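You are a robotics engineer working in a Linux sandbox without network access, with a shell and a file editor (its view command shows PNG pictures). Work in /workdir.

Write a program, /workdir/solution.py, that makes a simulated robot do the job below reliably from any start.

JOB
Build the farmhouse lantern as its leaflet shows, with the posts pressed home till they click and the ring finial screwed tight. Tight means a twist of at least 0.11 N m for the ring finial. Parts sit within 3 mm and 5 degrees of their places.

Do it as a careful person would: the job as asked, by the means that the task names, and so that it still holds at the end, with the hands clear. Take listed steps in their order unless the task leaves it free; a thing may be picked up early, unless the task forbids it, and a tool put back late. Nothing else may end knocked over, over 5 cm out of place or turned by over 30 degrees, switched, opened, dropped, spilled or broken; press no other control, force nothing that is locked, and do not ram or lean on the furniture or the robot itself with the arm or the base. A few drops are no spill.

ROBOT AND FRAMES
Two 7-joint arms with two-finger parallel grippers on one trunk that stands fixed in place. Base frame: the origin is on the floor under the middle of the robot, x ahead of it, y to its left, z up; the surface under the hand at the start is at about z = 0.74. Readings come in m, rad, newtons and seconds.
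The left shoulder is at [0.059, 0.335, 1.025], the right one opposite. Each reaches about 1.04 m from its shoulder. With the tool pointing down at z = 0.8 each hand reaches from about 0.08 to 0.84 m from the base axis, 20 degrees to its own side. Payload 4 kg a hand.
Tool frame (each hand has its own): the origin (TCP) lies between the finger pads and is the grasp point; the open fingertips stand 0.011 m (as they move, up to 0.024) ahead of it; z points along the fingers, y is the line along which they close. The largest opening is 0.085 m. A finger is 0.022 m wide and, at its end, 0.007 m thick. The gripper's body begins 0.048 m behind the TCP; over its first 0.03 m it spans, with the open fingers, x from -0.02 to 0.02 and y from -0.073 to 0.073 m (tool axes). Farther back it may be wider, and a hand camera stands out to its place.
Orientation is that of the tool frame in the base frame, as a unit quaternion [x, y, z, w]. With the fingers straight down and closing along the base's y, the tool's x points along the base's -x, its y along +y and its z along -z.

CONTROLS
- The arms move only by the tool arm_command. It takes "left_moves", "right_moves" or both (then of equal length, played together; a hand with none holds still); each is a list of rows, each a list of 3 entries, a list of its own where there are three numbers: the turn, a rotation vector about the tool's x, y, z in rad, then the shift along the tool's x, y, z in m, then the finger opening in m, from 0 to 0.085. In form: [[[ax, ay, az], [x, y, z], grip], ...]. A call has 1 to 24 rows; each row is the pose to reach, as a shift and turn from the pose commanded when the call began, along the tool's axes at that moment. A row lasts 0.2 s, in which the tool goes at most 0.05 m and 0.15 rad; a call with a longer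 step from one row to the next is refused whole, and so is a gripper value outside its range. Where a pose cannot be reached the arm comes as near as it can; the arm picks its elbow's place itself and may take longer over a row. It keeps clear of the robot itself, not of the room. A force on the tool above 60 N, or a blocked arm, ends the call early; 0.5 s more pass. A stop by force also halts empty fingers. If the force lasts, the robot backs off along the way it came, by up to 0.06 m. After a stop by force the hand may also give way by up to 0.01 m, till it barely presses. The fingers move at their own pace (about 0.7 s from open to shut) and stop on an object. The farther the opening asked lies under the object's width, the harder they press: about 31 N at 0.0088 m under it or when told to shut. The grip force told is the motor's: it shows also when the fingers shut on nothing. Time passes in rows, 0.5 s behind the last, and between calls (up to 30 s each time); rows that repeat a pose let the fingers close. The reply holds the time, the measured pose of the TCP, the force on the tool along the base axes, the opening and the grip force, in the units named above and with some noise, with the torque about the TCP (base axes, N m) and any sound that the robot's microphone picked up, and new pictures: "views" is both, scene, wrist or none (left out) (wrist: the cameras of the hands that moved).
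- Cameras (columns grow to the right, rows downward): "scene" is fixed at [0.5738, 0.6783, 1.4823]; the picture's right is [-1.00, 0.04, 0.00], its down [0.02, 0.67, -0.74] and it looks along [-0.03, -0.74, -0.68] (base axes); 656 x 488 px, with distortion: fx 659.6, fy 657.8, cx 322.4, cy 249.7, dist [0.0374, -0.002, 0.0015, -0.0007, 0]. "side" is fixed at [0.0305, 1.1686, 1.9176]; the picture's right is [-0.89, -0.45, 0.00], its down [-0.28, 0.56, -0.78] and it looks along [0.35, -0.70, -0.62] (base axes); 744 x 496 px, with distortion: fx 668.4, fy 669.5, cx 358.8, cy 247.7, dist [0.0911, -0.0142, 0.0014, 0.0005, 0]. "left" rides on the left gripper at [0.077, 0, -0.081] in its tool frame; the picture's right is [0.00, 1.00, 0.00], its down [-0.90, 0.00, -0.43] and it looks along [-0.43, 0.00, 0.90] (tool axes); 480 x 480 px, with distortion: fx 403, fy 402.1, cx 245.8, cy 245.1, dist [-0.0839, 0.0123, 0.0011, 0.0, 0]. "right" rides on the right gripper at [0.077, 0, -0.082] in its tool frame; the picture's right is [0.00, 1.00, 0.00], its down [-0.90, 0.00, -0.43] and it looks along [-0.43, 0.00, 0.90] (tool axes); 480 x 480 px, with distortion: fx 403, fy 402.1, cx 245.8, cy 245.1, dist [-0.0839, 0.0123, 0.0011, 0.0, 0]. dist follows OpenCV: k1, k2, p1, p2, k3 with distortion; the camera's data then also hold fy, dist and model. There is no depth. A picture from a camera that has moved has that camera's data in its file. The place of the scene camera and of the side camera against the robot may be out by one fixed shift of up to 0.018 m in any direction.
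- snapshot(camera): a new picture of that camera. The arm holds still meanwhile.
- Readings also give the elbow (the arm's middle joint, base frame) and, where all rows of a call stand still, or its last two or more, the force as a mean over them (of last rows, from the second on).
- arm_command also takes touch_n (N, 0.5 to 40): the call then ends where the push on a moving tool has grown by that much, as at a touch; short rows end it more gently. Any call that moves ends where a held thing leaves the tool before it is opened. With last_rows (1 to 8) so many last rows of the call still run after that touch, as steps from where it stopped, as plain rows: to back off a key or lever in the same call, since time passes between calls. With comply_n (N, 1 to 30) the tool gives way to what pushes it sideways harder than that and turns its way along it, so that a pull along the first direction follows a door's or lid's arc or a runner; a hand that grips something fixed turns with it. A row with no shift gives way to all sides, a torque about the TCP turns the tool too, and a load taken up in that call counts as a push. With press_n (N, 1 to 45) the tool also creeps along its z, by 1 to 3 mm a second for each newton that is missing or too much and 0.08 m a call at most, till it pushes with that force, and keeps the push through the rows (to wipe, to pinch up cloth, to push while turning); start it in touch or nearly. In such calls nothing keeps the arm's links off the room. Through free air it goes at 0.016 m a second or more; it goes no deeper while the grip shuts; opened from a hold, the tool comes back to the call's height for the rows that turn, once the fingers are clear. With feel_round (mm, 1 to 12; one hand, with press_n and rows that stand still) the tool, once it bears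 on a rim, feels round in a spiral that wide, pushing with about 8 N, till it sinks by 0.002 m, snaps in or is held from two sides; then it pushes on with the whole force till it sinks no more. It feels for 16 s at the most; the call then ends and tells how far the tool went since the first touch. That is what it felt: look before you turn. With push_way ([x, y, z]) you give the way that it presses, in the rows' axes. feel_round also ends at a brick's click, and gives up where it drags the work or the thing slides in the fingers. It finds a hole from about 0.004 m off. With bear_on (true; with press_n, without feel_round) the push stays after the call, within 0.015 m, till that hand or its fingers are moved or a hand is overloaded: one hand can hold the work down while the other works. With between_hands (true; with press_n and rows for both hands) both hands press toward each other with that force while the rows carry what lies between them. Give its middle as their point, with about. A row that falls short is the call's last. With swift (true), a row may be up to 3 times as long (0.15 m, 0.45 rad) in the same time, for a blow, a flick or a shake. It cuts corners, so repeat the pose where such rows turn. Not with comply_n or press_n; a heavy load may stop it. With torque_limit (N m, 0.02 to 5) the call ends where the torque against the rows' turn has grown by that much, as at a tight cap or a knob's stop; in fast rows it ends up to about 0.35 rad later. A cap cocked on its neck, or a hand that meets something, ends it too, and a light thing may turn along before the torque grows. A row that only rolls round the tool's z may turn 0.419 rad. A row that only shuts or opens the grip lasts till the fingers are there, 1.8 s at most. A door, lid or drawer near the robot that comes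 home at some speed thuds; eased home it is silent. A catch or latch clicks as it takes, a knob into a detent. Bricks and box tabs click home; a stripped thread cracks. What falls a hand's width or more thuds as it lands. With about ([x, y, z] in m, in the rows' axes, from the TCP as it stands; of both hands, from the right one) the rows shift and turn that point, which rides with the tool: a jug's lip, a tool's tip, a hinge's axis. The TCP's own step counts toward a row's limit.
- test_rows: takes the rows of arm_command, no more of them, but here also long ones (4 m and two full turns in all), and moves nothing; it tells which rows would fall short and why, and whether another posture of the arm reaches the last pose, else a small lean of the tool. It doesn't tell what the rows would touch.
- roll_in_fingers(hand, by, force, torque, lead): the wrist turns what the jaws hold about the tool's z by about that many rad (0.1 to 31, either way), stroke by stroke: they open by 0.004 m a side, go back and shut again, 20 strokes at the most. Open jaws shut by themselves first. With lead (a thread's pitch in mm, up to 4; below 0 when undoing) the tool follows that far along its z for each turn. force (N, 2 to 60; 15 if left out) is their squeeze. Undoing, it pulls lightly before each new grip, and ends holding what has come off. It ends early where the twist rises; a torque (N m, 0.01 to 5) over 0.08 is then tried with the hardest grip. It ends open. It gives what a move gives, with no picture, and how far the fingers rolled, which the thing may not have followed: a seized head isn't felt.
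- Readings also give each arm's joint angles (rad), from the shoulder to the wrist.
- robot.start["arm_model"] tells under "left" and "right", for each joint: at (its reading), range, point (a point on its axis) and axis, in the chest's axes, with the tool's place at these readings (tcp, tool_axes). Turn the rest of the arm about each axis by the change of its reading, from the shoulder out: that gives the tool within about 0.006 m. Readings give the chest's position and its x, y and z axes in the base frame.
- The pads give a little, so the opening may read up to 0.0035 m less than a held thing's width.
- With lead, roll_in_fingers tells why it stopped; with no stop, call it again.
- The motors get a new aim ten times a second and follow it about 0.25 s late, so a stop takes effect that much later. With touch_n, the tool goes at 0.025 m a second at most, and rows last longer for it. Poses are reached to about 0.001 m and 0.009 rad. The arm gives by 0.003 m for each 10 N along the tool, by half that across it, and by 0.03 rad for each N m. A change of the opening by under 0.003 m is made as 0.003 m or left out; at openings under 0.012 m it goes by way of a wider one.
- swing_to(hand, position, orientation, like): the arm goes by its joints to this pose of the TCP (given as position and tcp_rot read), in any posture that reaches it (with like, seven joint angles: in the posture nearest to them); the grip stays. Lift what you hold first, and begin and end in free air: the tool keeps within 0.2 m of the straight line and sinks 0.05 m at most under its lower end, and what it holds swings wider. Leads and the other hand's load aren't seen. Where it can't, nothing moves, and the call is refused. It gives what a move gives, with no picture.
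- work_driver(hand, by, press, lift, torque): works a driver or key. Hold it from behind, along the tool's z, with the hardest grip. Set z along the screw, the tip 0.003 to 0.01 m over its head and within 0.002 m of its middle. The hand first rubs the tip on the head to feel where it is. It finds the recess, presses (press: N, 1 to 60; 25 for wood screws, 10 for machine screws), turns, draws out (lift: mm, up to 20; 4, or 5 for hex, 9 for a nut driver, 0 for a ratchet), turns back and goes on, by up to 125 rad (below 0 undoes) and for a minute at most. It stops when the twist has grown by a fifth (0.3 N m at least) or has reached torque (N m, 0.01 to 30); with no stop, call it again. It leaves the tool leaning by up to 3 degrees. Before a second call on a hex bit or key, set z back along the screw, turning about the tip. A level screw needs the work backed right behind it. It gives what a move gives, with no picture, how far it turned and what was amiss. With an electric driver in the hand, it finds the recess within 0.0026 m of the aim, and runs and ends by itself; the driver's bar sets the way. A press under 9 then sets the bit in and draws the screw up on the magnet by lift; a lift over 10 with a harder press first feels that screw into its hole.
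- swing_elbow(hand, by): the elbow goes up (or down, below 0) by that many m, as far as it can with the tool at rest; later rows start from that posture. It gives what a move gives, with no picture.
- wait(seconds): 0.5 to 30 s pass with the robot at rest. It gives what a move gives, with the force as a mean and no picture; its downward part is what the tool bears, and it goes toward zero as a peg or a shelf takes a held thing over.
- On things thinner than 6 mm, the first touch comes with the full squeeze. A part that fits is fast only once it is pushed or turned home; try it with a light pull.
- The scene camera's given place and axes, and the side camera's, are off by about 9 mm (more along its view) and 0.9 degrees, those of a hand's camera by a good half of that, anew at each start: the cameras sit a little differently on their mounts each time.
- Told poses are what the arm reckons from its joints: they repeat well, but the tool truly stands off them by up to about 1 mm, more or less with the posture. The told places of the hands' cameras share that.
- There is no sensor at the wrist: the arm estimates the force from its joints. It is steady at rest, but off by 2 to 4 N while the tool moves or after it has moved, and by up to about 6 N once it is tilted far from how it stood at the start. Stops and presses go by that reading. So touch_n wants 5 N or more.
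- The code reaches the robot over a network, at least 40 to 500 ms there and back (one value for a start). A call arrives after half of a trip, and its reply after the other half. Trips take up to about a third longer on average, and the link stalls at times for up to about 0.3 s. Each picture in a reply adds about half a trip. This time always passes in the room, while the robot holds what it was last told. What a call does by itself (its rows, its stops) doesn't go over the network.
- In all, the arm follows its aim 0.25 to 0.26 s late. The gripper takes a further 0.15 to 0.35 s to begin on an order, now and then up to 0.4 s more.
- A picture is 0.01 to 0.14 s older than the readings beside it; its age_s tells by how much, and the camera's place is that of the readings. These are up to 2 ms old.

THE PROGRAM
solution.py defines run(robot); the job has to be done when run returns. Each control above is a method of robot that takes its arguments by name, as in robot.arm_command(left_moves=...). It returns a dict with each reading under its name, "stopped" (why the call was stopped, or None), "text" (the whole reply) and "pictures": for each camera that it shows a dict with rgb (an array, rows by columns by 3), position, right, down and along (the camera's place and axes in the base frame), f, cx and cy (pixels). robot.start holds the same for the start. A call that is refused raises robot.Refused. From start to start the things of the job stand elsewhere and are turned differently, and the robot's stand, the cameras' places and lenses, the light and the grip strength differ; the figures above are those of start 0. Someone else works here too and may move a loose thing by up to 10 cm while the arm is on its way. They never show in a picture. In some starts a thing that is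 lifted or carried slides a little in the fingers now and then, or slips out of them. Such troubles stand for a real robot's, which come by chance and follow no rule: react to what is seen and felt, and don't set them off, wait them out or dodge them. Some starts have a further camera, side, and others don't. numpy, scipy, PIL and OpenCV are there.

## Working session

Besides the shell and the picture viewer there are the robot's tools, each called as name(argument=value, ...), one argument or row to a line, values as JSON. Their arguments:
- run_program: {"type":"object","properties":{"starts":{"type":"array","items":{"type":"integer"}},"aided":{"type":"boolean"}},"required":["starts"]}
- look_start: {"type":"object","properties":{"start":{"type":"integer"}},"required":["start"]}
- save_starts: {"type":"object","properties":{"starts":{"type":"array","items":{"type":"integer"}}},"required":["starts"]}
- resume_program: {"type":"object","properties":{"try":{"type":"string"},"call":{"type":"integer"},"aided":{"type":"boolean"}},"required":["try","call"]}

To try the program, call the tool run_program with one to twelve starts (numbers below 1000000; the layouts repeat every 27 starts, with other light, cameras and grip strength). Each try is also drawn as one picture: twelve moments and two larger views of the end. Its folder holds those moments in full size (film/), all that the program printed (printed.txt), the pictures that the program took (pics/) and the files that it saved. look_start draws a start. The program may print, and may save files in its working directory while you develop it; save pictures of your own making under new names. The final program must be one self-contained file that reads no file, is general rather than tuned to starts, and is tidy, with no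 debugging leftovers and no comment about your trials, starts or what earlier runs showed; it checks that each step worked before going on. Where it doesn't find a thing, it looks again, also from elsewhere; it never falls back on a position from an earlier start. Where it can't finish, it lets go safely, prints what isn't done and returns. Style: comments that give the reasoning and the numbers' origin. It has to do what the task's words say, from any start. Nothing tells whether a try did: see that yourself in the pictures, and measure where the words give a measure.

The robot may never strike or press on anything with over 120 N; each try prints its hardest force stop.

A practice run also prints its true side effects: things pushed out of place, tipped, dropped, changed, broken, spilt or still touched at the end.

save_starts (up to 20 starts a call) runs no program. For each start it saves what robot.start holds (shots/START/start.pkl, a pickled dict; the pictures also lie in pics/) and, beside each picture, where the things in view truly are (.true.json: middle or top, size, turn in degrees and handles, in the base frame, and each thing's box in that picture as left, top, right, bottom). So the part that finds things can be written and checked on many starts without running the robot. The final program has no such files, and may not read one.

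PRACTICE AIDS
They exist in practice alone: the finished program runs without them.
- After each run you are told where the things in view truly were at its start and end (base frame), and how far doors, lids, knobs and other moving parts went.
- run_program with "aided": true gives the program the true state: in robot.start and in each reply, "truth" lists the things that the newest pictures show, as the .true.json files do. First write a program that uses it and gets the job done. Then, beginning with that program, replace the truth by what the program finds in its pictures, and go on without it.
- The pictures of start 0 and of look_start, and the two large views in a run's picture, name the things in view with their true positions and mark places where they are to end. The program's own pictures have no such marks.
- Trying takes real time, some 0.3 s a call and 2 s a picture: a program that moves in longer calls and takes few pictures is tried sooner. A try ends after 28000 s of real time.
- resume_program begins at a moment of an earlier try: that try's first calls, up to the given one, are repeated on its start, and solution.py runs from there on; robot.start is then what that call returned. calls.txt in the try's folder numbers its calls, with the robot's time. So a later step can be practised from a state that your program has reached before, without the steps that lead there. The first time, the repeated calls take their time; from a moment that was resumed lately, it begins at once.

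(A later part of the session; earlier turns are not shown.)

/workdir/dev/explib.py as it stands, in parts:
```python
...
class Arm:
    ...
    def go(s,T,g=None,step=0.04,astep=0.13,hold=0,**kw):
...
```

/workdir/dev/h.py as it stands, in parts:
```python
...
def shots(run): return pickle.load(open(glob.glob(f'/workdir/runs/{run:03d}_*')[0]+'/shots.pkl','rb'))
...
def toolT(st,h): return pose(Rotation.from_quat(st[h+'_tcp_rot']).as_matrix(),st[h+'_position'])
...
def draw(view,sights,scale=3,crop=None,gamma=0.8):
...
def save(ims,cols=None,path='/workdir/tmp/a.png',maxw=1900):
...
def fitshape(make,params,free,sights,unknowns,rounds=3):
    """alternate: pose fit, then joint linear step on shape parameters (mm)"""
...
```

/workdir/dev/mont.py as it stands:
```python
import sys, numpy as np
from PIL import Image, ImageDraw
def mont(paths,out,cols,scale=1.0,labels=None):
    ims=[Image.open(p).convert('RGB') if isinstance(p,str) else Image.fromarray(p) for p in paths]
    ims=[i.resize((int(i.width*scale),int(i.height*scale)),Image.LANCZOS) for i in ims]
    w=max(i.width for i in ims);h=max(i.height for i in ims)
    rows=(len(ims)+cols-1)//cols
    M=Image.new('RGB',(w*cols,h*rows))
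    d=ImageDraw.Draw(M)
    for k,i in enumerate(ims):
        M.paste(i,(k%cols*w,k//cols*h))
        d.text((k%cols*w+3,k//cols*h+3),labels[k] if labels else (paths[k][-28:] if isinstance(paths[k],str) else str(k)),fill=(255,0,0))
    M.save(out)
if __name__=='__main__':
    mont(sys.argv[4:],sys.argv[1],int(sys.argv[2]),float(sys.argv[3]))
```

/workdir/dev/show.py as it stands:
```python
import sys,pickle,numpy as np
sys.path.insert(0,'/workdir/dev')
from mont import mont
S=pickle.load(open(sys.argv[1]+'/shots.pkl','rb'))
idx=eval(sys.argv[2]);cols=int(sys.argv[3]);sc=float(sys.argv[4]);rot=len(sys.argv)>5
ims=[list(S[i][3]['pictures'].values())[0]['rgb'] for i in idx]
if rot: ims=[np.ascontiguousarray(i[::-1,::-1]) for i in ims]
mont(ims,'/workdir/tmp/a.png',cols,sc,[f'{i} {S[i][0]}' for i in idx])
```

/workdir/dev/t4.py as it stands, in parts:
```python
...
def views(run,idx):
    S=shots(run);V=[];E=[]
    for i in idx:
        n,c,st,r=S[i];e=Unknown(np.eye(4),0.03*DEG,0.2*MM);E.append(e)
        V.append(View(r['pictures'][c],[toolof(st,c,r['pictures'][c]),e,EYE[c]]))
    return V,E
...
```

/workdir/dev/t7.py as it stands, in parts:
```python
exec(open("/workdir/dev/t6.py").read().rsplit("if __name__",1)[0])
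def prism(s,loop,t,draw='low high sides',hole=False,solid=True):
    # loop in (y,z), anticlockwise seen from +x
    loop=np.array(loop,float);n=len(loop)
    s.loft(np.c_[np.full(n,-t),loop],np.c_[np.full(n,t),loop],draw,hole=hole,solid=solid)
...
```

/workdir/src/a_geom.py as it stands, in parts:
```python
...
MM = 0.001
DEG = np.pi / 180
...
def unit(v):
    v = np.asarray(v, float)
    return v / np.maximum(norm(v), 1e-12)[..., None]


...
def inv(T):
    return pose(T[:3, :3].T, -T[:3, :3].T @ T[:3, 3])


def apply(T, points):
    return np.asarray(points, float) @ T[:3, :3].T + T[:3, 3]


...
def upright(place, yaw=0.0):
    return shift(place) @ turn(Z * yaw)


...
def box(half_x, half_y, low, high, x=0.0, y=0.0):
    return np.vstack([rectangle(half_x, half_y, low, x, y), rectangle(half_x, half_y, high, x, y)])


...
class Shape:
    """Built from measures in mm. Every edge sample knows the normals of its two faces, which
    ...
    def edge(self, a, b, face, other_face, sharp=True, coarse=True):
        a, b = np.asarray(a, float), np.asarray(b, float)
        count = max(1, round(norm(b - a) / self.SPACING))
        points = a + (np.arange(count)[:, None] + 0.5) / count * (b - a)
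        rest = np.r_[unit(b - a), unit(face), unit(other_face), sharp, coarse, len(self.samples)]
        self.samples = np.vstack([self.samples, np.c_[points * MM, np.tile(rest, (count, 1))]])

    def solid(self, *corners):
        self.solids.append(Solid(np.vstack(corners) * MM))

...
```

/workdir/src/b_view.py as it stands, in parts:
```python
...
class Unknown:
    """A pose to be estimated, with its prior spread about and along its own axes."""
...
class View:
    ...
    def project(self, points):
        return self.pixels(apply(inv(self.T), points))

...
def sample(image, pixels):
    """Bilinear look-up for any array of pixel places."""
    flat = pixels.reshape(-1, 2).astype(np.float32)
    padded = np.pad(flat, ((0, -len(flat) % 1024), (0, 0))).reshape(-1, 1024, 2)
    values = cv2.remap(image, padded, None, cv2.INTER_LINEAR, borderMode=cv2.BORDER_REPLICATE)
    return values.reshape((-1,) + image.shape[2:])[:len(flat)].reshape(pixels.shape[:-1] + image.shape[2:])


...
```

View /workdir/tmp/b.png

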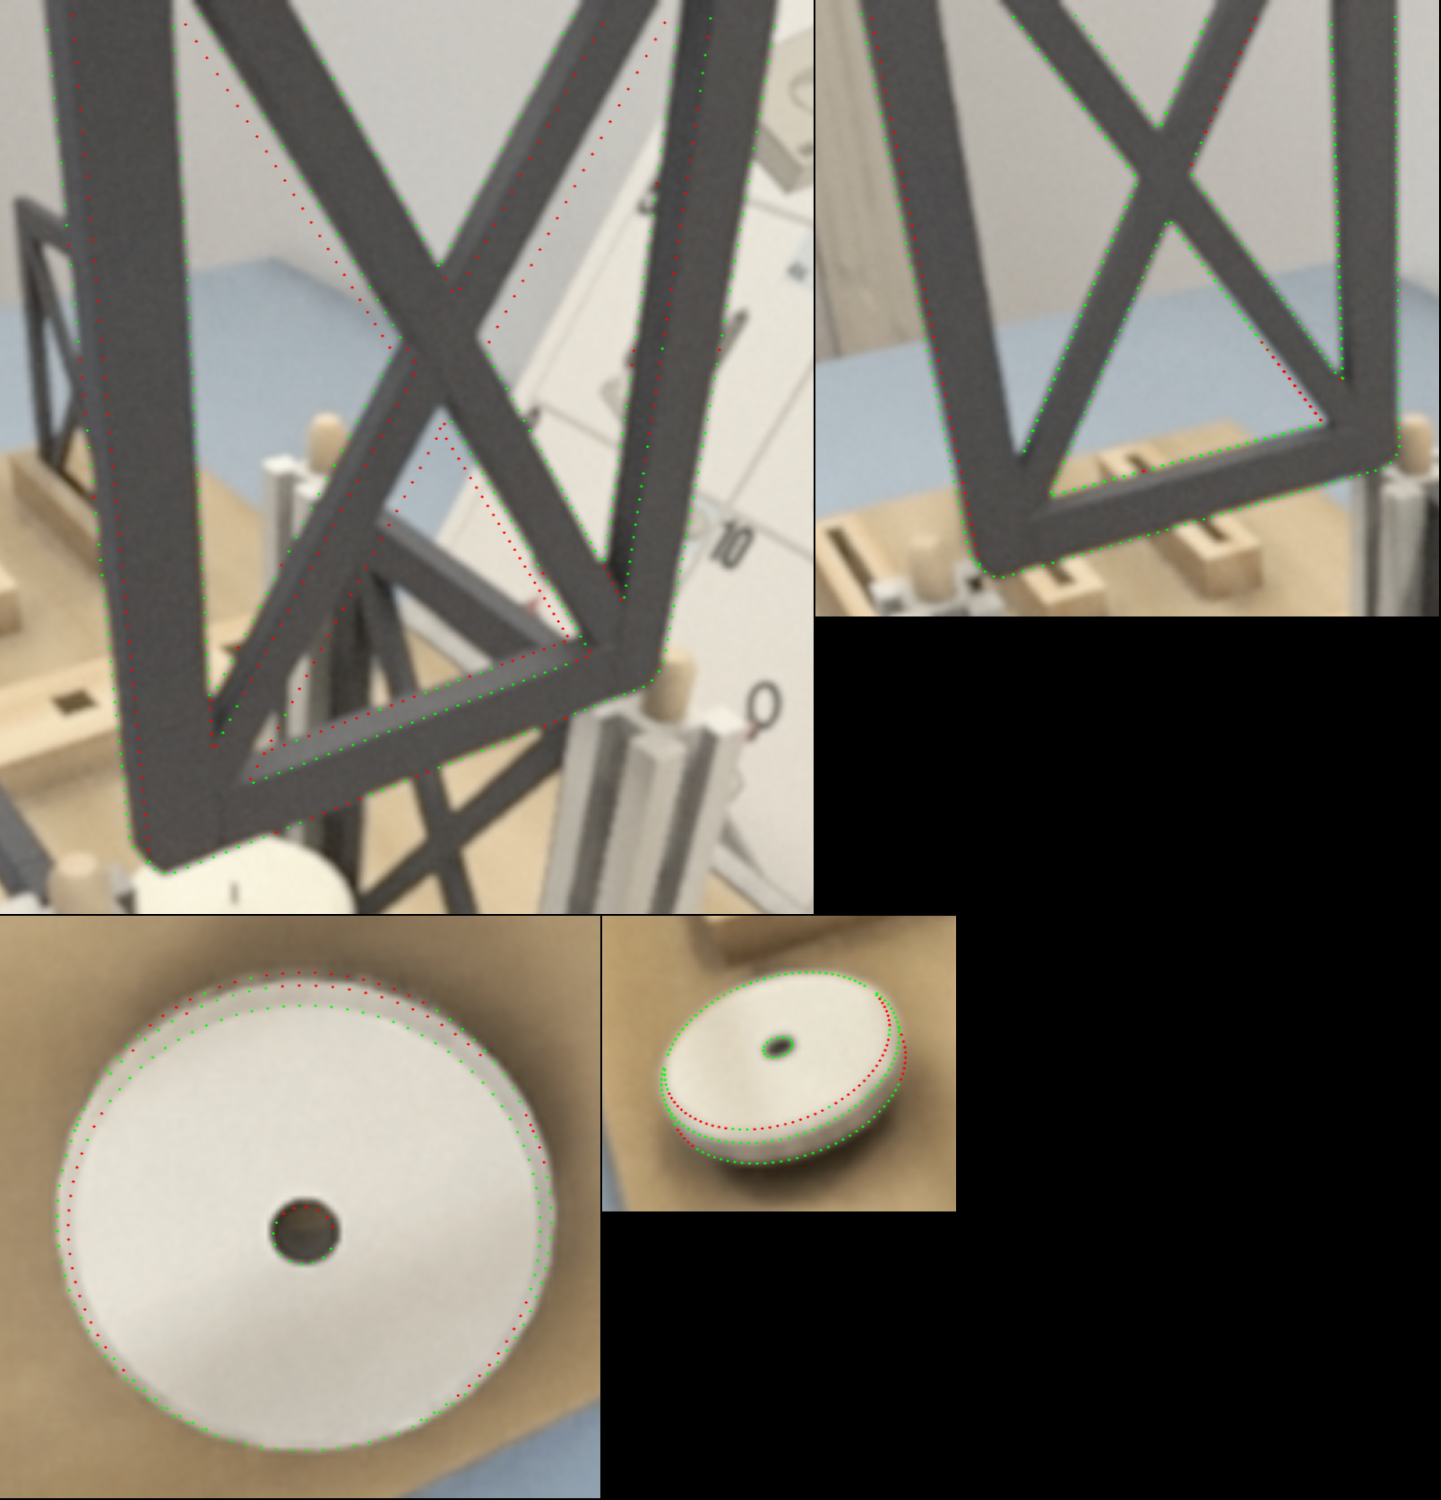

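View /workdir/tmp/a.png

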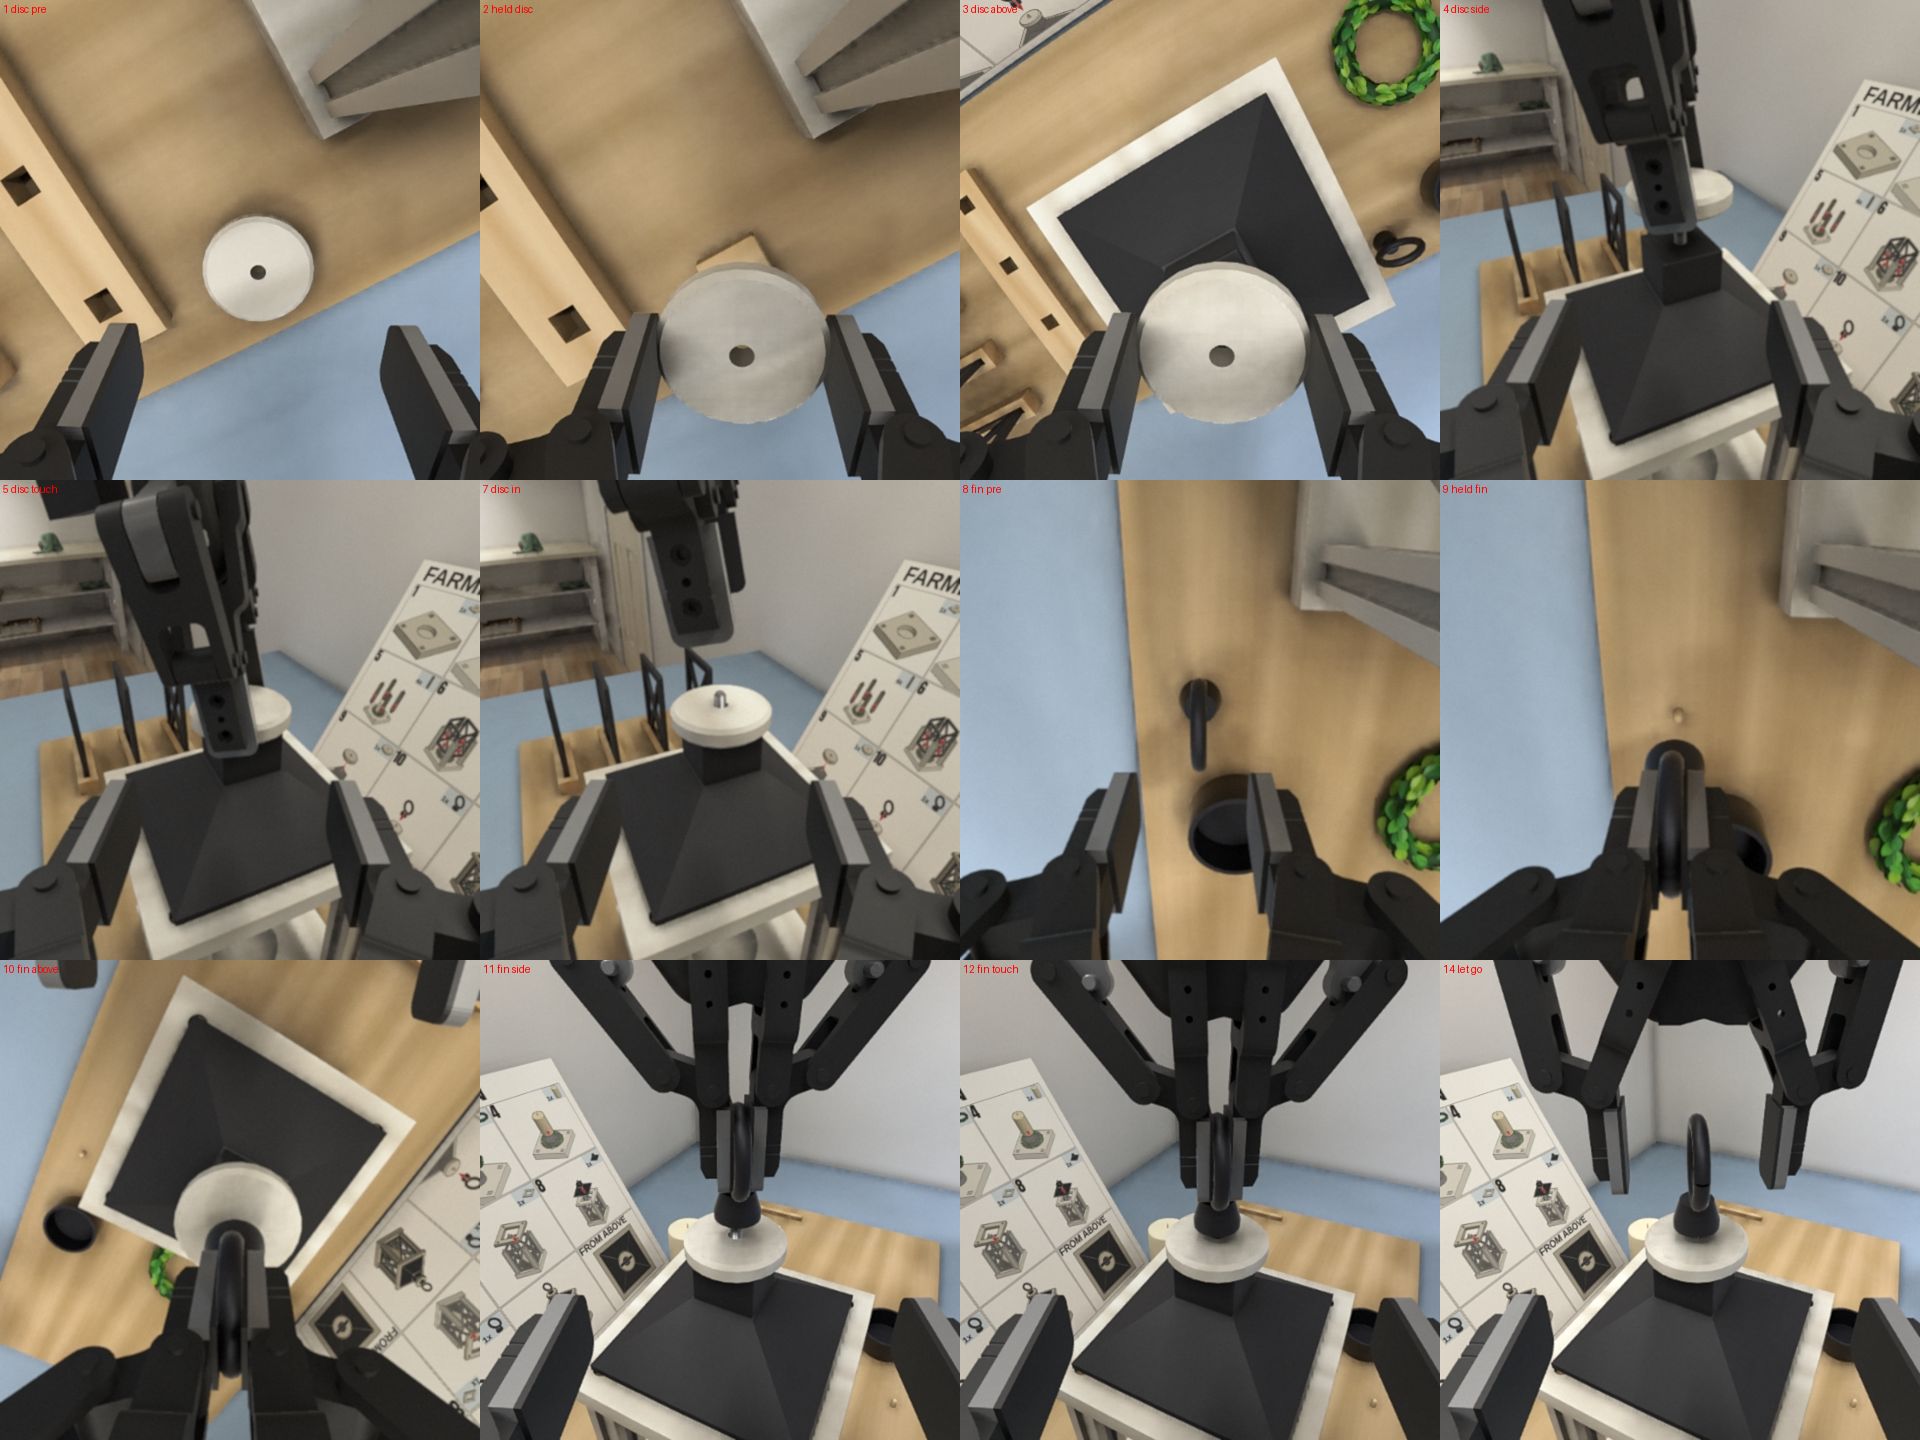

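```bash
cd /workdir; cat > dev/t8.py <<'EOF'
exec(open("/workdir/dev/t7.py").read().rsplit("if __name__",1)[0])
def mkpanel(w=45.5,H=129,t=3,b=11,bt=11,bb=10,dw=7,c=2.5,td=2.5,sl=1.55,m=64.5):
    s=Shape(dark=True)
    prism(s,[(-w+c,0),(w-c,0),(w,c),(w,H),(-w,H),(-w,c)],t,solid=False)
    a=w-b;lo=bb;hi=H-bt;dz=dw/2*np.hypot(1,sl);dy=dz/sl
    T=[[(-(m-dz-lo)/sl,lo),((m-dz-lo)/sl,lo),(0,m-dz)],[((hi-m-dz)/sl,hi),(-(hi-m-dz)/sl,hi),(0,m+dz)],[(a,m-(a-dy)*sl),(a,m+(a-dy)*sl),(dy,m)],[(-a,m+(a-dy)*sl),(-a,m-(a-dy)*sl),(-dy,m)]]
    for tri in T:
        for i in range(3):
            p,q=np.array(tri[i]),np.array(tri[(i+1)%3]);d=unit(q-p);n=np.array([0,-d[1],d[0]])
            for k in(-1,1):
                x=k*(t if i==0 else td); s.edge(np.r_[x,p],np.r_[x,q],n,k*X)
    for k in(-1,1):
        s.solid(box(t,b/2,c,H,0,k*(w-b/2)))
        s.solid([[x,k*y,m+y*sl+e*dz] for x in(-td,td) for y in(-a,a) for e in(-1,1)])
    s.solid(box(t,w-c,0,bb));s.solid(box(t,w,hi,H))
    return s
out=[]
p=dict(w=45.5,H=129,t=3,b=11,bt=11,bb=10,dw=6,c=2.5,td=2.5,sl=1.55,m=64.5)
SS=[];UU=[];sh=mkpanel(**p)
for i,T in ((18,upright([0.612,-0.067,0.9115],90*DEG)),(23,upright([0.612,0.037,0.9115],90*DEG)),(8,upright([0.663,-0.015,0.9115],0)),(13,upright([0.559,-0.015,0.9115],0)),(9,upright([0.663,-0.0155,0.773],0)),(12,upright([0.663,-0.0155,0.773],0))):
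    V,E=views(9,[i])
    U=Unknown(T,[1*DEG,1*DEG,1*DEG],[1*MM,1*MM,3*MM if T[2,3]>0.9 else 0.1*MM])
    s=go(mkpanel,p,[],V,E,U,(8,6,4,3,2,2));SS+=s;UU+=[U]+E
fitshape(mkpanel,p,['b','bb','bt','dw','c','td','sl','m'],SS,UU,6)
print([six(u.T) for u in UU[::2]])
save([draw(s.view,SS,3,'auto',0.6) for s in SS],3)
EOF
python3 dev/t8.py
```

```text
match 0.5133928571428571
pose [613.413 -65.906 909.384] yaw 89.41801507061571 tilt 2.0021620766560964 [array([345., 672.])]
match 0.6372447454477573
pose [612.044  37.296 905.133] yaw 89.5749326797655 tilt 2.0815464557471217 [array([389., 610.])]
match 0.6564474426844898
pose [662.354 -13.169 908.315] yaw 0.41189628146403195 tilt 0.27502864136502714 [array([389., 593.])]
match 0.6046248508248951
pose [558.176 -13.388 909.175] yaw -0.16532920914062108 tilt 0.46553548700386277 [array([350., 580.])]
match 0.5697603239556555
pose [663.265 -15.134 772.99 ] yaw 0.1574481634125334 tilt 0.5606949921951804 [array([463., 813.])]
match 0.7170125090784817
pose [663.158 -15.009 773.012] yaw 0.26485741031444227 tilt 0.29751996074892256 [array([493., 687.])]
{'b': (10.16, 0.06), 'bb': (10.0, 0.1), 'bt': (10.52, 0.21), 'dw': (6.75, 0.07), 'c': (1.93, 0.38), 'td': (2.13, 0.04), 'sl': (1.5, 0.0), 'm': (63.98, 0.12)} medres 0.242
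[array([ -1.436,  -0.728,  90.426, 613.697, -65.866, 909.245]), array([ -1.599,  -0.277,  90.754, 612.756,  38.129, 904.573]), array([ -0.363,   0.553,  -0.366, 661.917, -13.526, 908.639]), array([ -0.395,   0.275,  -0.151, 558.121, -13.092, 909.309]), array([ -0.255,  -0.332,  -1.177, 663.438, -15.546, 772.964]), array([ -0.729,  -0.127,  -0.5  , 663.253, -15.82 , 772.992])]
```

View /workdir/tmp/a.png

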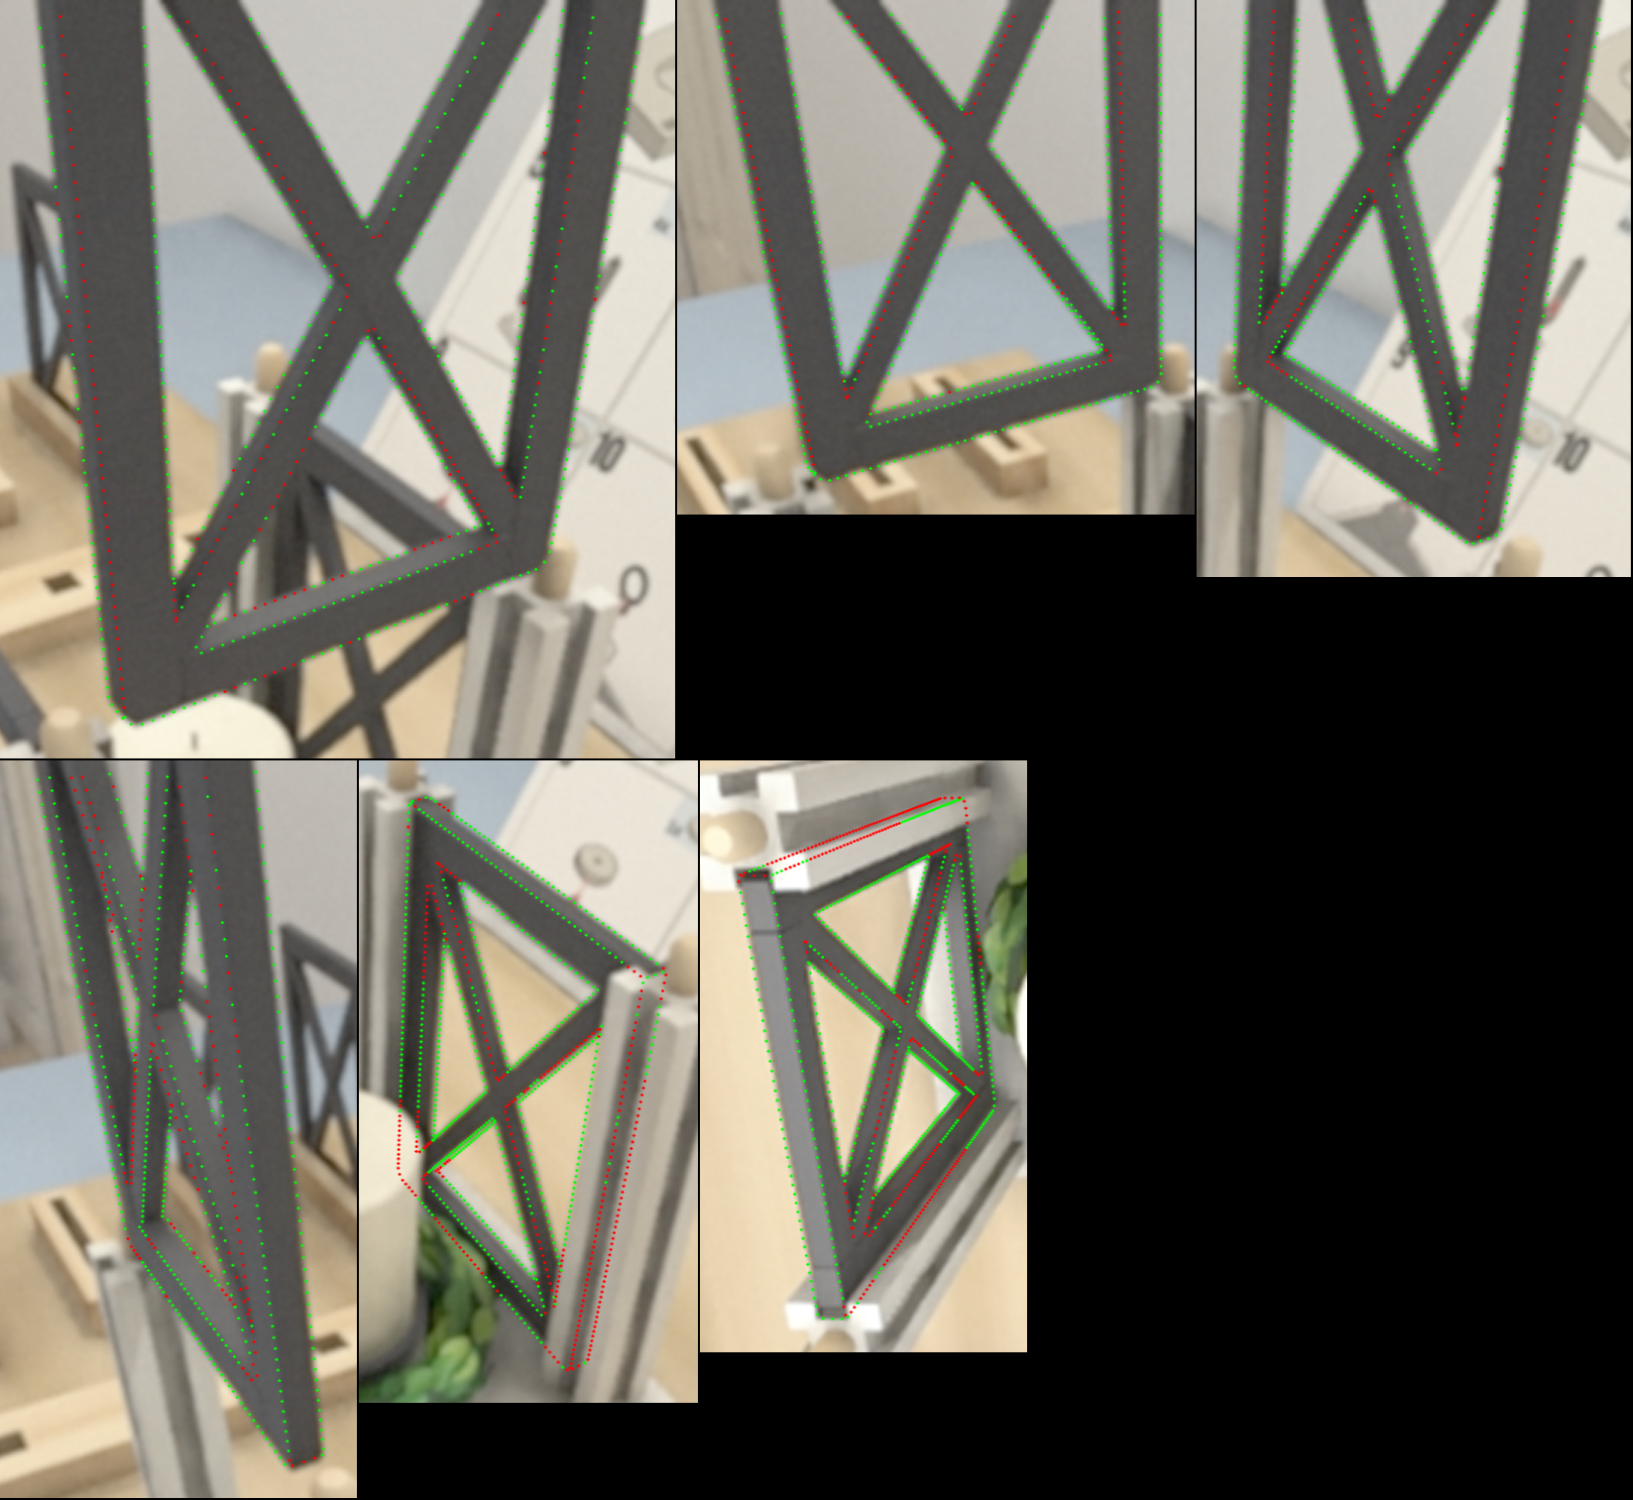

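```bash
cd /workdir; cat > dev/t9.py <<'EOF'
exec(open("/workdir/dev/t7.py").read().rsplit("if __name__",1)[0])
S=shots(6);out=[]
for i in range(32,36):
    V,E=views(6,[i]);v=V[0];st=S[i][2];T=toolT(st,'left')
    cam=apply(inv(T),v.T[:3,3]);print(i,'cam in left tool',cam,st['left_opening'])
    # rectify on the tool's mid plane facing the camera
    a=np.arange(-160,161)*MM;b=np.arange(-330,41)*MM
    A,Bz=np.meshgrid(a,b)
    P=np.stack([A,0*A,Bz],-1) if abs(cam[1])>abs(cam[0]) else np.stack([0*A,A,Bz],-1)
    im=sample(v.rgb.astype(np.float32),v.project(apply(T,P)))
    im=cv2.resize((255*(im/255)**0.5).astype(np.uint8),None,fx=2,fy=2)
    for k in range(-150,151,50): cv2.line(im,((k+160)*2,0),((k+160)*2,2000),(255,0,0),1);cv2.putText(im,str(k),((k+160)*2+2,12),0,0.45,(255,0,0))
    for k in range(-300,41,50): cv2.line(im,(0,(k+330)*2),(2000,(k+330)*2),(255,0,0),1);cv2.putText(im,str(k),(2,(k+330)*2-2),0,0.45,(255,0,0))
    out.append(im)
save(out,2)
EOF
python3 dev/t9.py
```

```text
32 cam in left tool [ 0.006  0.35  -0.187] 0.0853
33 cam in left tool [ 0.35  -0.003 -0.187] 0.0853
34 cam in left tool [ 0.35  -0.005 -0.185] 0.0067
35 cam in left tool [ 0.003  0.35  -0.19 ] 0.0067
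```

View /workdir/tmp/a.png

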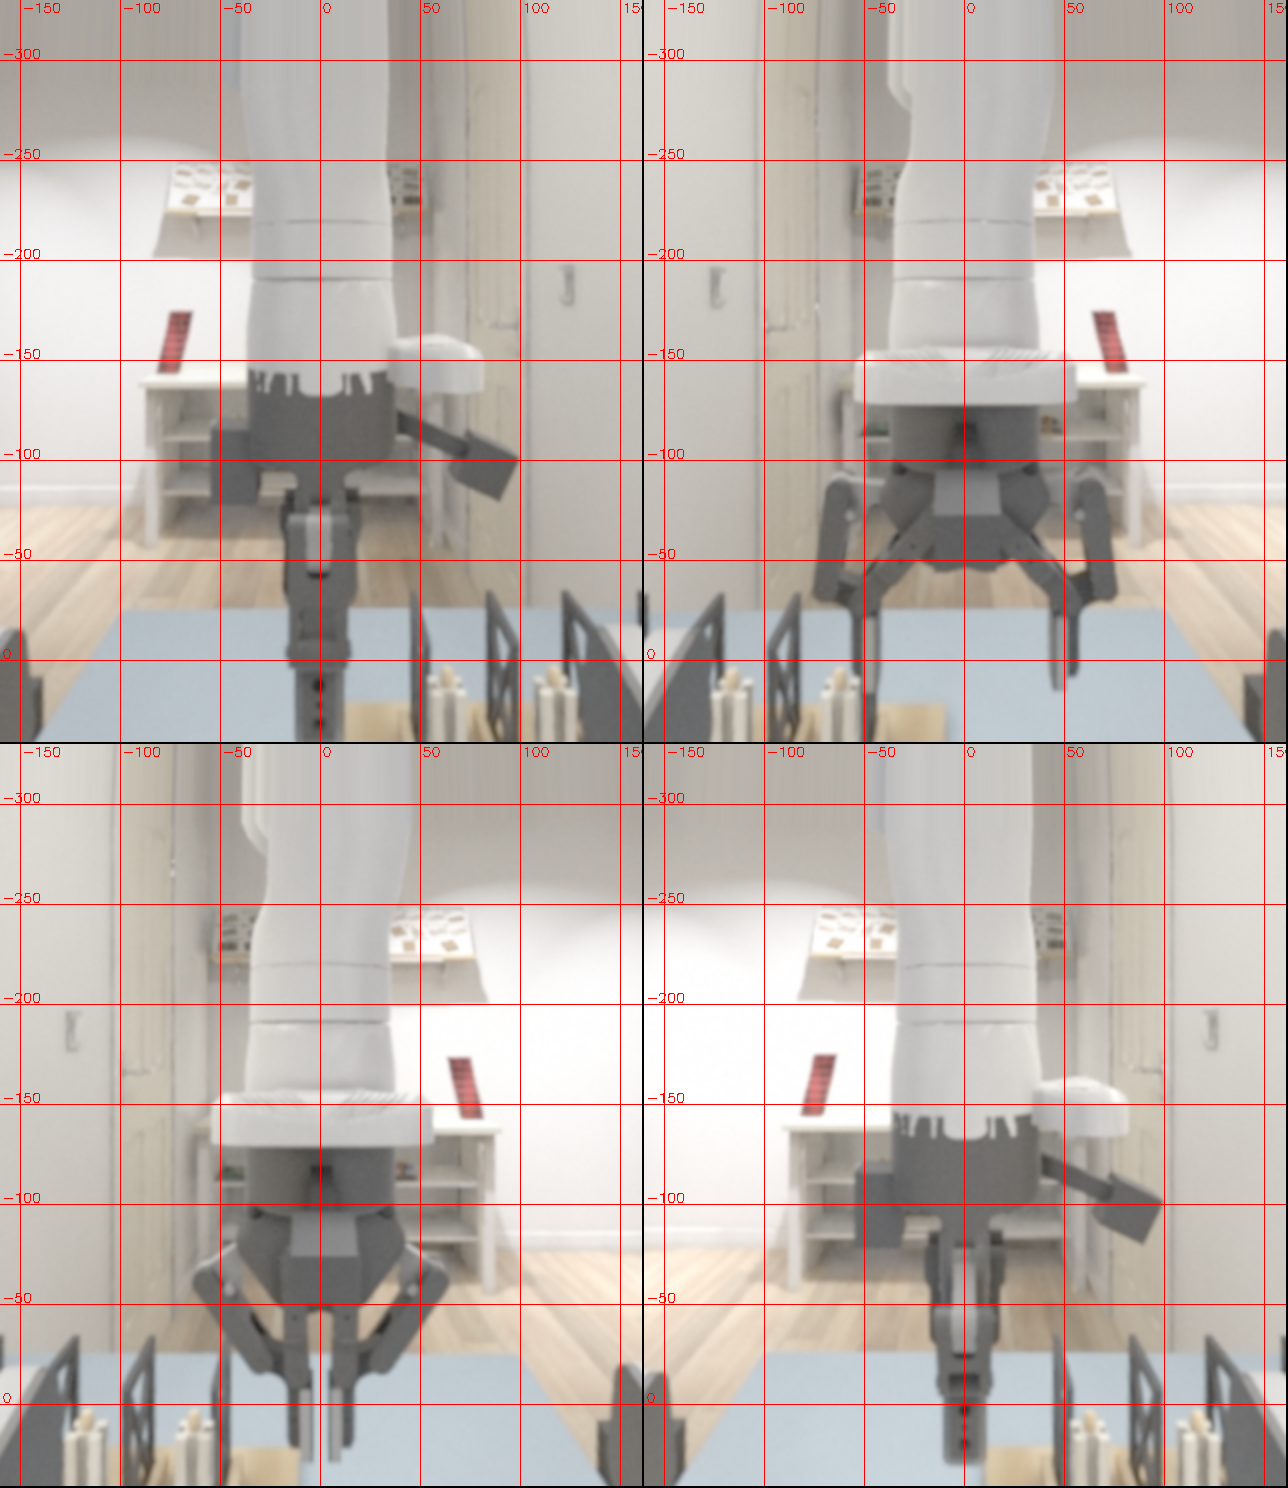

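```bash
cd /workdir; python3 - <<'EOF'
import pickle,numpy as np,collections
s=pickle.load(open('shots/0/start.pkl','rb'))
print([k for k in s]); 
for h in('left','right'):
    m=s['arm_model'][h]; print(h, m.keys() if isinstance(m,dict) else type(m))
    print(m)
print({k:v for k,v in s['pictures']['left'].items() if k!='rgb'})
L=pickle.load(open('dev/layouts.pkl','rb'))
print(L[0]['roof disc'])
c=collections.Counter()
for k,v in L.items():
    d=v['corner post']; d=[x['centre'] if isinstance(x,dict) else x for x in d]
    p=np.array([x[:3] if not isinstance(x[0],(list,tuple)) else x[0] for x in d]); c[(round(p[:,0].max()-0.11,2),round(p[0,1]-0.19,3))]+=1
print(sorted(c.items()))
EOF
ls runs/007_start21; sed -n '/^def run/,$p' runs/007_start21/solution.py 2>/dev/null | grep -n -i -A12 "wreath" | tail -40; grep -i -A8 "wreath" runs/007_start21/printed.txt | cut -c1-220 | head -30
```

```text
['stopped', 'text', 't', 'left_position', 'left_tcp_rot', 'left_force', 'left_moment', 'left_opening', 'left_gripper_force', 'left_joint angles', 'left_elbow', 'right_position', 'right_tcp_rot', 'right_force', 'right_moment', 'right_opening', 'right_gripper_force', 'right_joint angles', 'right_elbow', 'chest position', 'chest axes', 'pictures', 'arm_model']
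left dict_keys(['at', 'range', 'point', 'axis', 'slides', 'tcp', 'tool_axes'])
{'at': [-0.16616, 0.34889, -0.49009, 1.5338, 0.1686, 1.30062, 2.79759], 'range': [[-3.05433, 3.05433], [-2.19911, 2.19911], [-3.05433, 3.05433], [0.03491, 2.53073], [-3.05433, 3.05433], [-2.04204, 2.04204], [-3.05433, 3.05433]], 'point': [[0.06, 0.33, -0.1284], [0.0591, 0.3353, 0.0], [0.129, 0.3535, 0.1977], [0.198, 0.3594, 0.3964], [0.3853, 0.2856, 0.3419], [0.4814, 0.2511, 0.3137], [0.4815, 0.251, 0.1462]], 'axis': [[0.0, 0.0, -1.0], [-0.1654, 0.9862, 0.0], [0.3371, 0.0565, 0.9398], [0.2904, 0.9433, -0.1609], [0.9075, -0.3248, -0.2665], [0.3372, 0.9414, 0.0008], [0.0007, 0.0006, -1.0]], 'slides': [False, False, False, False, False, False, False], 'tcp': [0.4815, 0.2511, 0.0042], 'tool_axes': [[-1.0, 0.0, -0.0007], [0.0, 1.0, 0.0006], [0.0007, 0.0006, -1.0]]}
right dict_keys(['at', 'range', 'point', 'axis', 'slides', 'tcp', 'tool_axes'])
{'at': [-0.01588, 0.54262, -0.66131, 1.30219, 0.32812, 1.40324, 2.5138], 'range': [[-3.05433, 3.05433], [-2.19911, 2.19911], [-3.05433, 3.05433], [0.03491, 2.53073], [-3.05433, 3.05433], [-2.04204, 2.04204], [-3.05433, 3.05433]], 'point': [[0.06, -0.33, -0.1284], [0.0599, -0.3354, 0.0], [0.1684, -0.3435, 0.1802], [0.2738, -0.3401, 0.3623], [0.4368, -0.2143, 0.3298], [0.5213, -0.1527, 0.3123], [0.5214, -0.1526, 0.1448]], 'axis': [[0.0, 0.0, 1.0], [0.0159, 0.9999, 0.0], [-0.5163, 0.0082, -0.8564], [-0.5133, 0.7975, 0.3171], [-0.798, -0.5795, 0.1656], [-0.5877, 0.8091, -0.0007], [-0.0014, -0.0001, 1.0]], 'slides': [False, False, False, False, False, False, False], 'tcp': [0.5216, -0.1526, 0.0028], 'tool_axes': [[-1.0, -0.0003, -0.0013], [-0.0003, 1.0, 0.0001], [0.0014, 0.0001, -1.0]]}
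{'position': array([0.4053, 0.2515, 1.1095]), 'right': array([0.0012, 1.    , 0.0021]), 'down': array([ 0.9021, -0.002 ,  0.4315]), 'along': array([ 0.4315,  0.0013, -0.9021]), 'f': 403.0, 'cx': 245.8, 'cy': 245.1, 'fy': 402.1, 'dist': array([-0.0839,  0.0123,  0.0011,  0.    ,  0.    ]), 'model': 'radial', 'age_s': 0.045}
[{'name': 'roof disc', 'centre': [0.555, 0.053, 0.762], 'size': [0.05, 0.05, 0.01], 'yaw': -90.0, 'tilt': 0, 'foot_top_z': [0.757, 0.767], 'box': [428, 164, 484, 218]}]
[((np.float64(0.61), np.float64(-0.165)), 1), ((np.float64(0.61), np.float64(-0.115)), 3), ((np.float64(0.61), np.float64(-0.065)), 2), ((np.float64(0.61), np.float64(-0.015)), 6), ((np.float64(0.61), np.float64(0.035)), 2), ((np.float64(0.66), np.float64(-0.065)), 9), ((np.float64(0.66), np.float64(-0.015)), 3), ((np.float64(0.66), np.float64(0.035)), 1)]
calls.txt
film
film.png
pics
printed.txt
shots.pkl
solution.py
6:    for n,p,d in [('holder',[0.52,-0.205,0.765],0.17),('finial',[0.5,-0.133,0.776],0.18),('wreath',[0.652,-0.201,0.757],0.19),('candle',[0.758,-0.207,0.80],0.22),('frame',[0.743,-0.419,0.76],0.24),('roof',[0.497,-0.375,0.79],0.24)]:
7:        for yaw,lean in ((0,25),(70,0),(0,65) if n!='wreath' else (-60,10)):
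8-            R.go(up(R.T,0.03))
9-            R.look(p,d,yaw,lean,n)
10-    R.go(tool([0.52,-0.205,0.95],0,0))
11-    # holder
12-    T=tool([0.52,-0.205,0.765+tip(0.054)],0,0)
13-    R.go(up(T,0.05),g=0.075);R.go(T);R.grip(0.04);R.go(up(T,0.06));R.say('lifted');R.snap('held holder')
14-    T=tool([0.61,-0.015,0.765+tip(0.054)+0.024],0,0)
15-    R.go(up(T,0.03));R.go(up(T,0.004),hold=2);R.say('above');R.snap('holder above')
16-    R.rel([0,0,-0.025],n=10,touch_n=6);R.say('touch')
17-    R.rel([0,0,0],hold=2);R.say('still')
18-    R.grip(0.065);R.go(up(R.T,0.08));R.snap('holder in');print(G.tr('candle holder'))
19:    # wreath
20-    T=tool([0.652,-0.201-0.037,0.752+tip(0.014)],0,0)
21:    R.go(up(T,0.07),g=0.04);R.go(T);R.grip(0.0);R.go(up(T,0.06));R.say('lifted');R.snap('held wreath');print(G.tr('boxwood candle ring'))
22-    T=tool([0.61,-0.015-0.037,0.752+tip(0.014)+0.024],0,0)
23:    R.go(up(T,0.04));R.go(up(T,0.02),hold=2);R.snap('wreath above')
24:    L.go(tool([0.5,0.2,1.05],-40,30));L.look(B+[0,0,0.02],0.22,0,75,'wreath side');print(G.tr('boxwood candle ring'))
25:    R.rel([0,0,-0.022],n=10,touch_n=6);R.say('touch');L.snap('wreath side');print(G.tr('boxwood candle ring'))
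26:    R.grip(0.03);R.go(up(R.T,0.08));R.snap('wreath in');L.snap('wreath side');print(G.tr('boxwood candle ring'))
27-    # candle
28-    T=tool([0.758,-0.207,0.812],0,15)
29-    R.go(up(T,0.08),g=0.07);R.go(T);R.grip(0.035);R.go(up(T,0.08));R.say('lifted');R.snap('held candle');print(G.tr('pillar candle'))
30-    T=tool([0.61,-0.015,0.812+0.042],0,15)
31-    R.go(up(T,0.03));R.go(T,hold=2);R.snap('candle above');L.snap('candle side')
32-    R.rel([0,0,-0.035],n=14,touch_n=6);R.say('touch');L.snap('candle side');print(G.tr('pillar candle'))
33-    R.grip(0.06);R.go(up(R.T,0.1));R.snap('candle in');print(G.tr('pillar candle'))
34-    L.go(tool([0.5,0.2,1.05],0,20))
35-    dump()
```

```bash
cd /workdir; python3 dev/show.py runs/007_start21 "[6,7,18,19,21,22,23,24,25,26,28,29]" 4 0.8; ls runs/016_start103; cut -c1-200 runs/016_start103/printed.txt | head -60; sed -n '/^def run/,$p' solution.py
```

```text
calls.txt
film
film.png
pics
printed.txt
shots.pkl
solution.py
q7 2.697
q7 -2.466
[1.018, 0.525, 1.386, 1.52, -0.517, 1.52, 0.36] [1.077, 0.864, 1.56, 1.485, -0.871, 1.613, 0.419] 3.1
swing dt 4.3 dq [ 0.01  0.    0.01 -0.   -0.    0.01  0.  ] q [ 0.2   0.23  0.    1.53  0.1   0.95 -0.24] err [ 0.2 -0.  -0.1] [ 0.  -0.2 -0.6]  
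swing dt 4.9 dq [ 0.01 -0.    0.01  0.   -0.01 -0.    0.  ] q [ 0.52  0.36  0.    1.35  0.25  1.06 -0.6 ] err [-0.  -0.   0.1] [-0.1 -0.1 -0.8]  
corner post [([0.0, -0.0, 0.0], 0, 0.02, ''), ([1.0, 1.0, 0.0], 0, 0.02, ''), ([0.0, -0.0, 1.0], 0, 0.02, '')]
cross panel [([0.0, -1.0, 1.0], 0, 0.0056, ''), ([1.0, -0.0, -0.0], 1, 0.0056, ''), ([0.0, -1.0, -5.0], 3, 0.006, '')]
candle holder [([1.0, 1.0, 0.0], 16, 0.054, ''), ([0.0, -1.0, 0.0], 15, 0.054, ''), ([-1.0, -1.0, 0.0], 15, 0.054, '')]
!!MOVED late pillar candle [ 0.78  -0.167  0.788] ([0.796, -0.184, 0.792], 92.0, 11) 84.8
right STOP stopped in row 3 (right hand): the held thing left the tool; the commanded pose is now the measured one
!!LOST lantern roof ([0.575, -0.516, 0.787], -8.0, 8) 94.1 [ 0.576  -0.5016  0.9381]
lantern roof [([-1.0, -14.0, -119.0], 8, 0.0, ['stopped in row 3 (right hand): the held thing left the tool; the commanded pose is now the measured one'])]
def run(robot):
    G=Rig(robot);L,R=G.L,G.R
    for h in('left','right'): SHOTS.append(('start',h,dict(robot.start),{'pictures':{h:robot.start['pictures'][h]},'truth':robot.start['truth']}))
    for A in(L,R):
        q=G.last[A.h+'_joint angles'][6]*SIGN[A.h][6]
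        print('q7',q)
    def roll(A):
        q=G.last[A.h+'_joint angles'][6]*SIGN[A.h][6]
        return [[[0,0,-np.sign(q)*np.pi*j/8],[0,0,0],0.085] for j in range(1,9)]
    G.call('arm_command',left_moves=roll(L),right_moves=roll(R));print(G.last['left_joint angles'],G.last['right_joint angles'],G.last['t'])
    L.swing(L.view([0.62,0.25,0.75],0.45,0,25));L.snap('survey')
    R.swing(R.view([0.62,-0.1,0.75],0.45,0,25));R.snap('survey')
    B=np.array(G.tr('lantern base')[0][0])+[0,0,0.012]
    R.look(B,0.27,70,55,'cal');R.look(B,0.27,-30,5,'cal')
    R.look(B+[0.02,-0.34,-0.02],0.45,0,25,'survey')
    L.look(B,0.27,-70,55,'cal');L.look(B,0.3,10,15,'cal')
    L.look(B+[0.0,0.25,-0.02],0.45,0,25,'survey')
    def near(n,p): return min(G.tr(n),key=lambda k:norm(np.array(k[0])-p))
    def odd(r): return [l[:150] for l in r['text'].split('\n') if not l.startswith(('left_','right_','chest','t:','left joints','right joints','truth','hardest','stops so far')) and 'picture' not in l and '.png' not in l]
    def test(A,n,p,off,yaw,lean,op,high,way):
        c=np.array(near(n,p)[0]);T=tool(c+off,yaw,lean)
        A.g=op;A.go(up(T,0.12 if high<0.15 else 0.06));A.snap('pre '+n);c2=np.array(near(n,c)[0])
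        if norm(c2-c)>0.003: print('!!MOVED early',n,c,near(n,c),G.last['t']);c=c2;T=tool(c+off,yaw,lean);A.go(up(T,0.07))
        A.go(T);A.snap('at '+n);c2=np.array(near(n,c)[0])
        if norm(c2-c)>0.003: print('!!MOVED late',n,c,near(n,c),G.last['t']);A.go(up(T,0.2));return
        A.g=0.0;A.cmd([[[0,0,0],[0,0,0],0.0]])
        out=[]
        for Q in(up(T,high),shift(way)@up(T,high),up(T,0.03)):
            r=A.go(Q);A.snap('held '+n);k=near(n,A.T[:3,3]-off)
            out.append((np.round((k[0]+off-A.T[:3,3])*1000).tolist(),k[2],r[A.h+'_opening'],odd(r) or ''))
            if r['stopped']: print('!!LOST',n,k,r['t'],A.T[:3,3]);break
        print(n,out)
        if not r['stopped']: A.go(up(T,0.002))
        A.g=op;A.cmd([[[0,0,0],[0,0,0],op]]);A.go(up(A.T,0.07 if high>0.15 else 0.2))
    test(L,'corner post',B+[-0.085,0.19,0.05],np.array([0,0,0.055]),0,15,0.04,0.16,[-0.1,-0.1,0])
    test(L,'cross panel',B+[-0.085,0.32,0.05],np.array([0,0,0.068]),-90,10,0.035,0.16,[-0.1,-0.1,0])
    L.go(tool([0.45,0.3,1.05],0,10))
    test(R,'candle holder',B,np.array([0,0,0.022]),0,5,0.08,0.12,[-0.1,0.1,0.05])
    test(R,'pillar candle',B,np.array([0,0,0.03]),0,15,0.075,0.12,[-0.1,0.1,0.05])
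    k=G.tr('lantern roof')[0]
    test(R,'lantern roof',B,np.array([0,0,0.032]),wrap(k[1],90),5,0.07,0.12,[0,0.15,0.05])
    dump()
```

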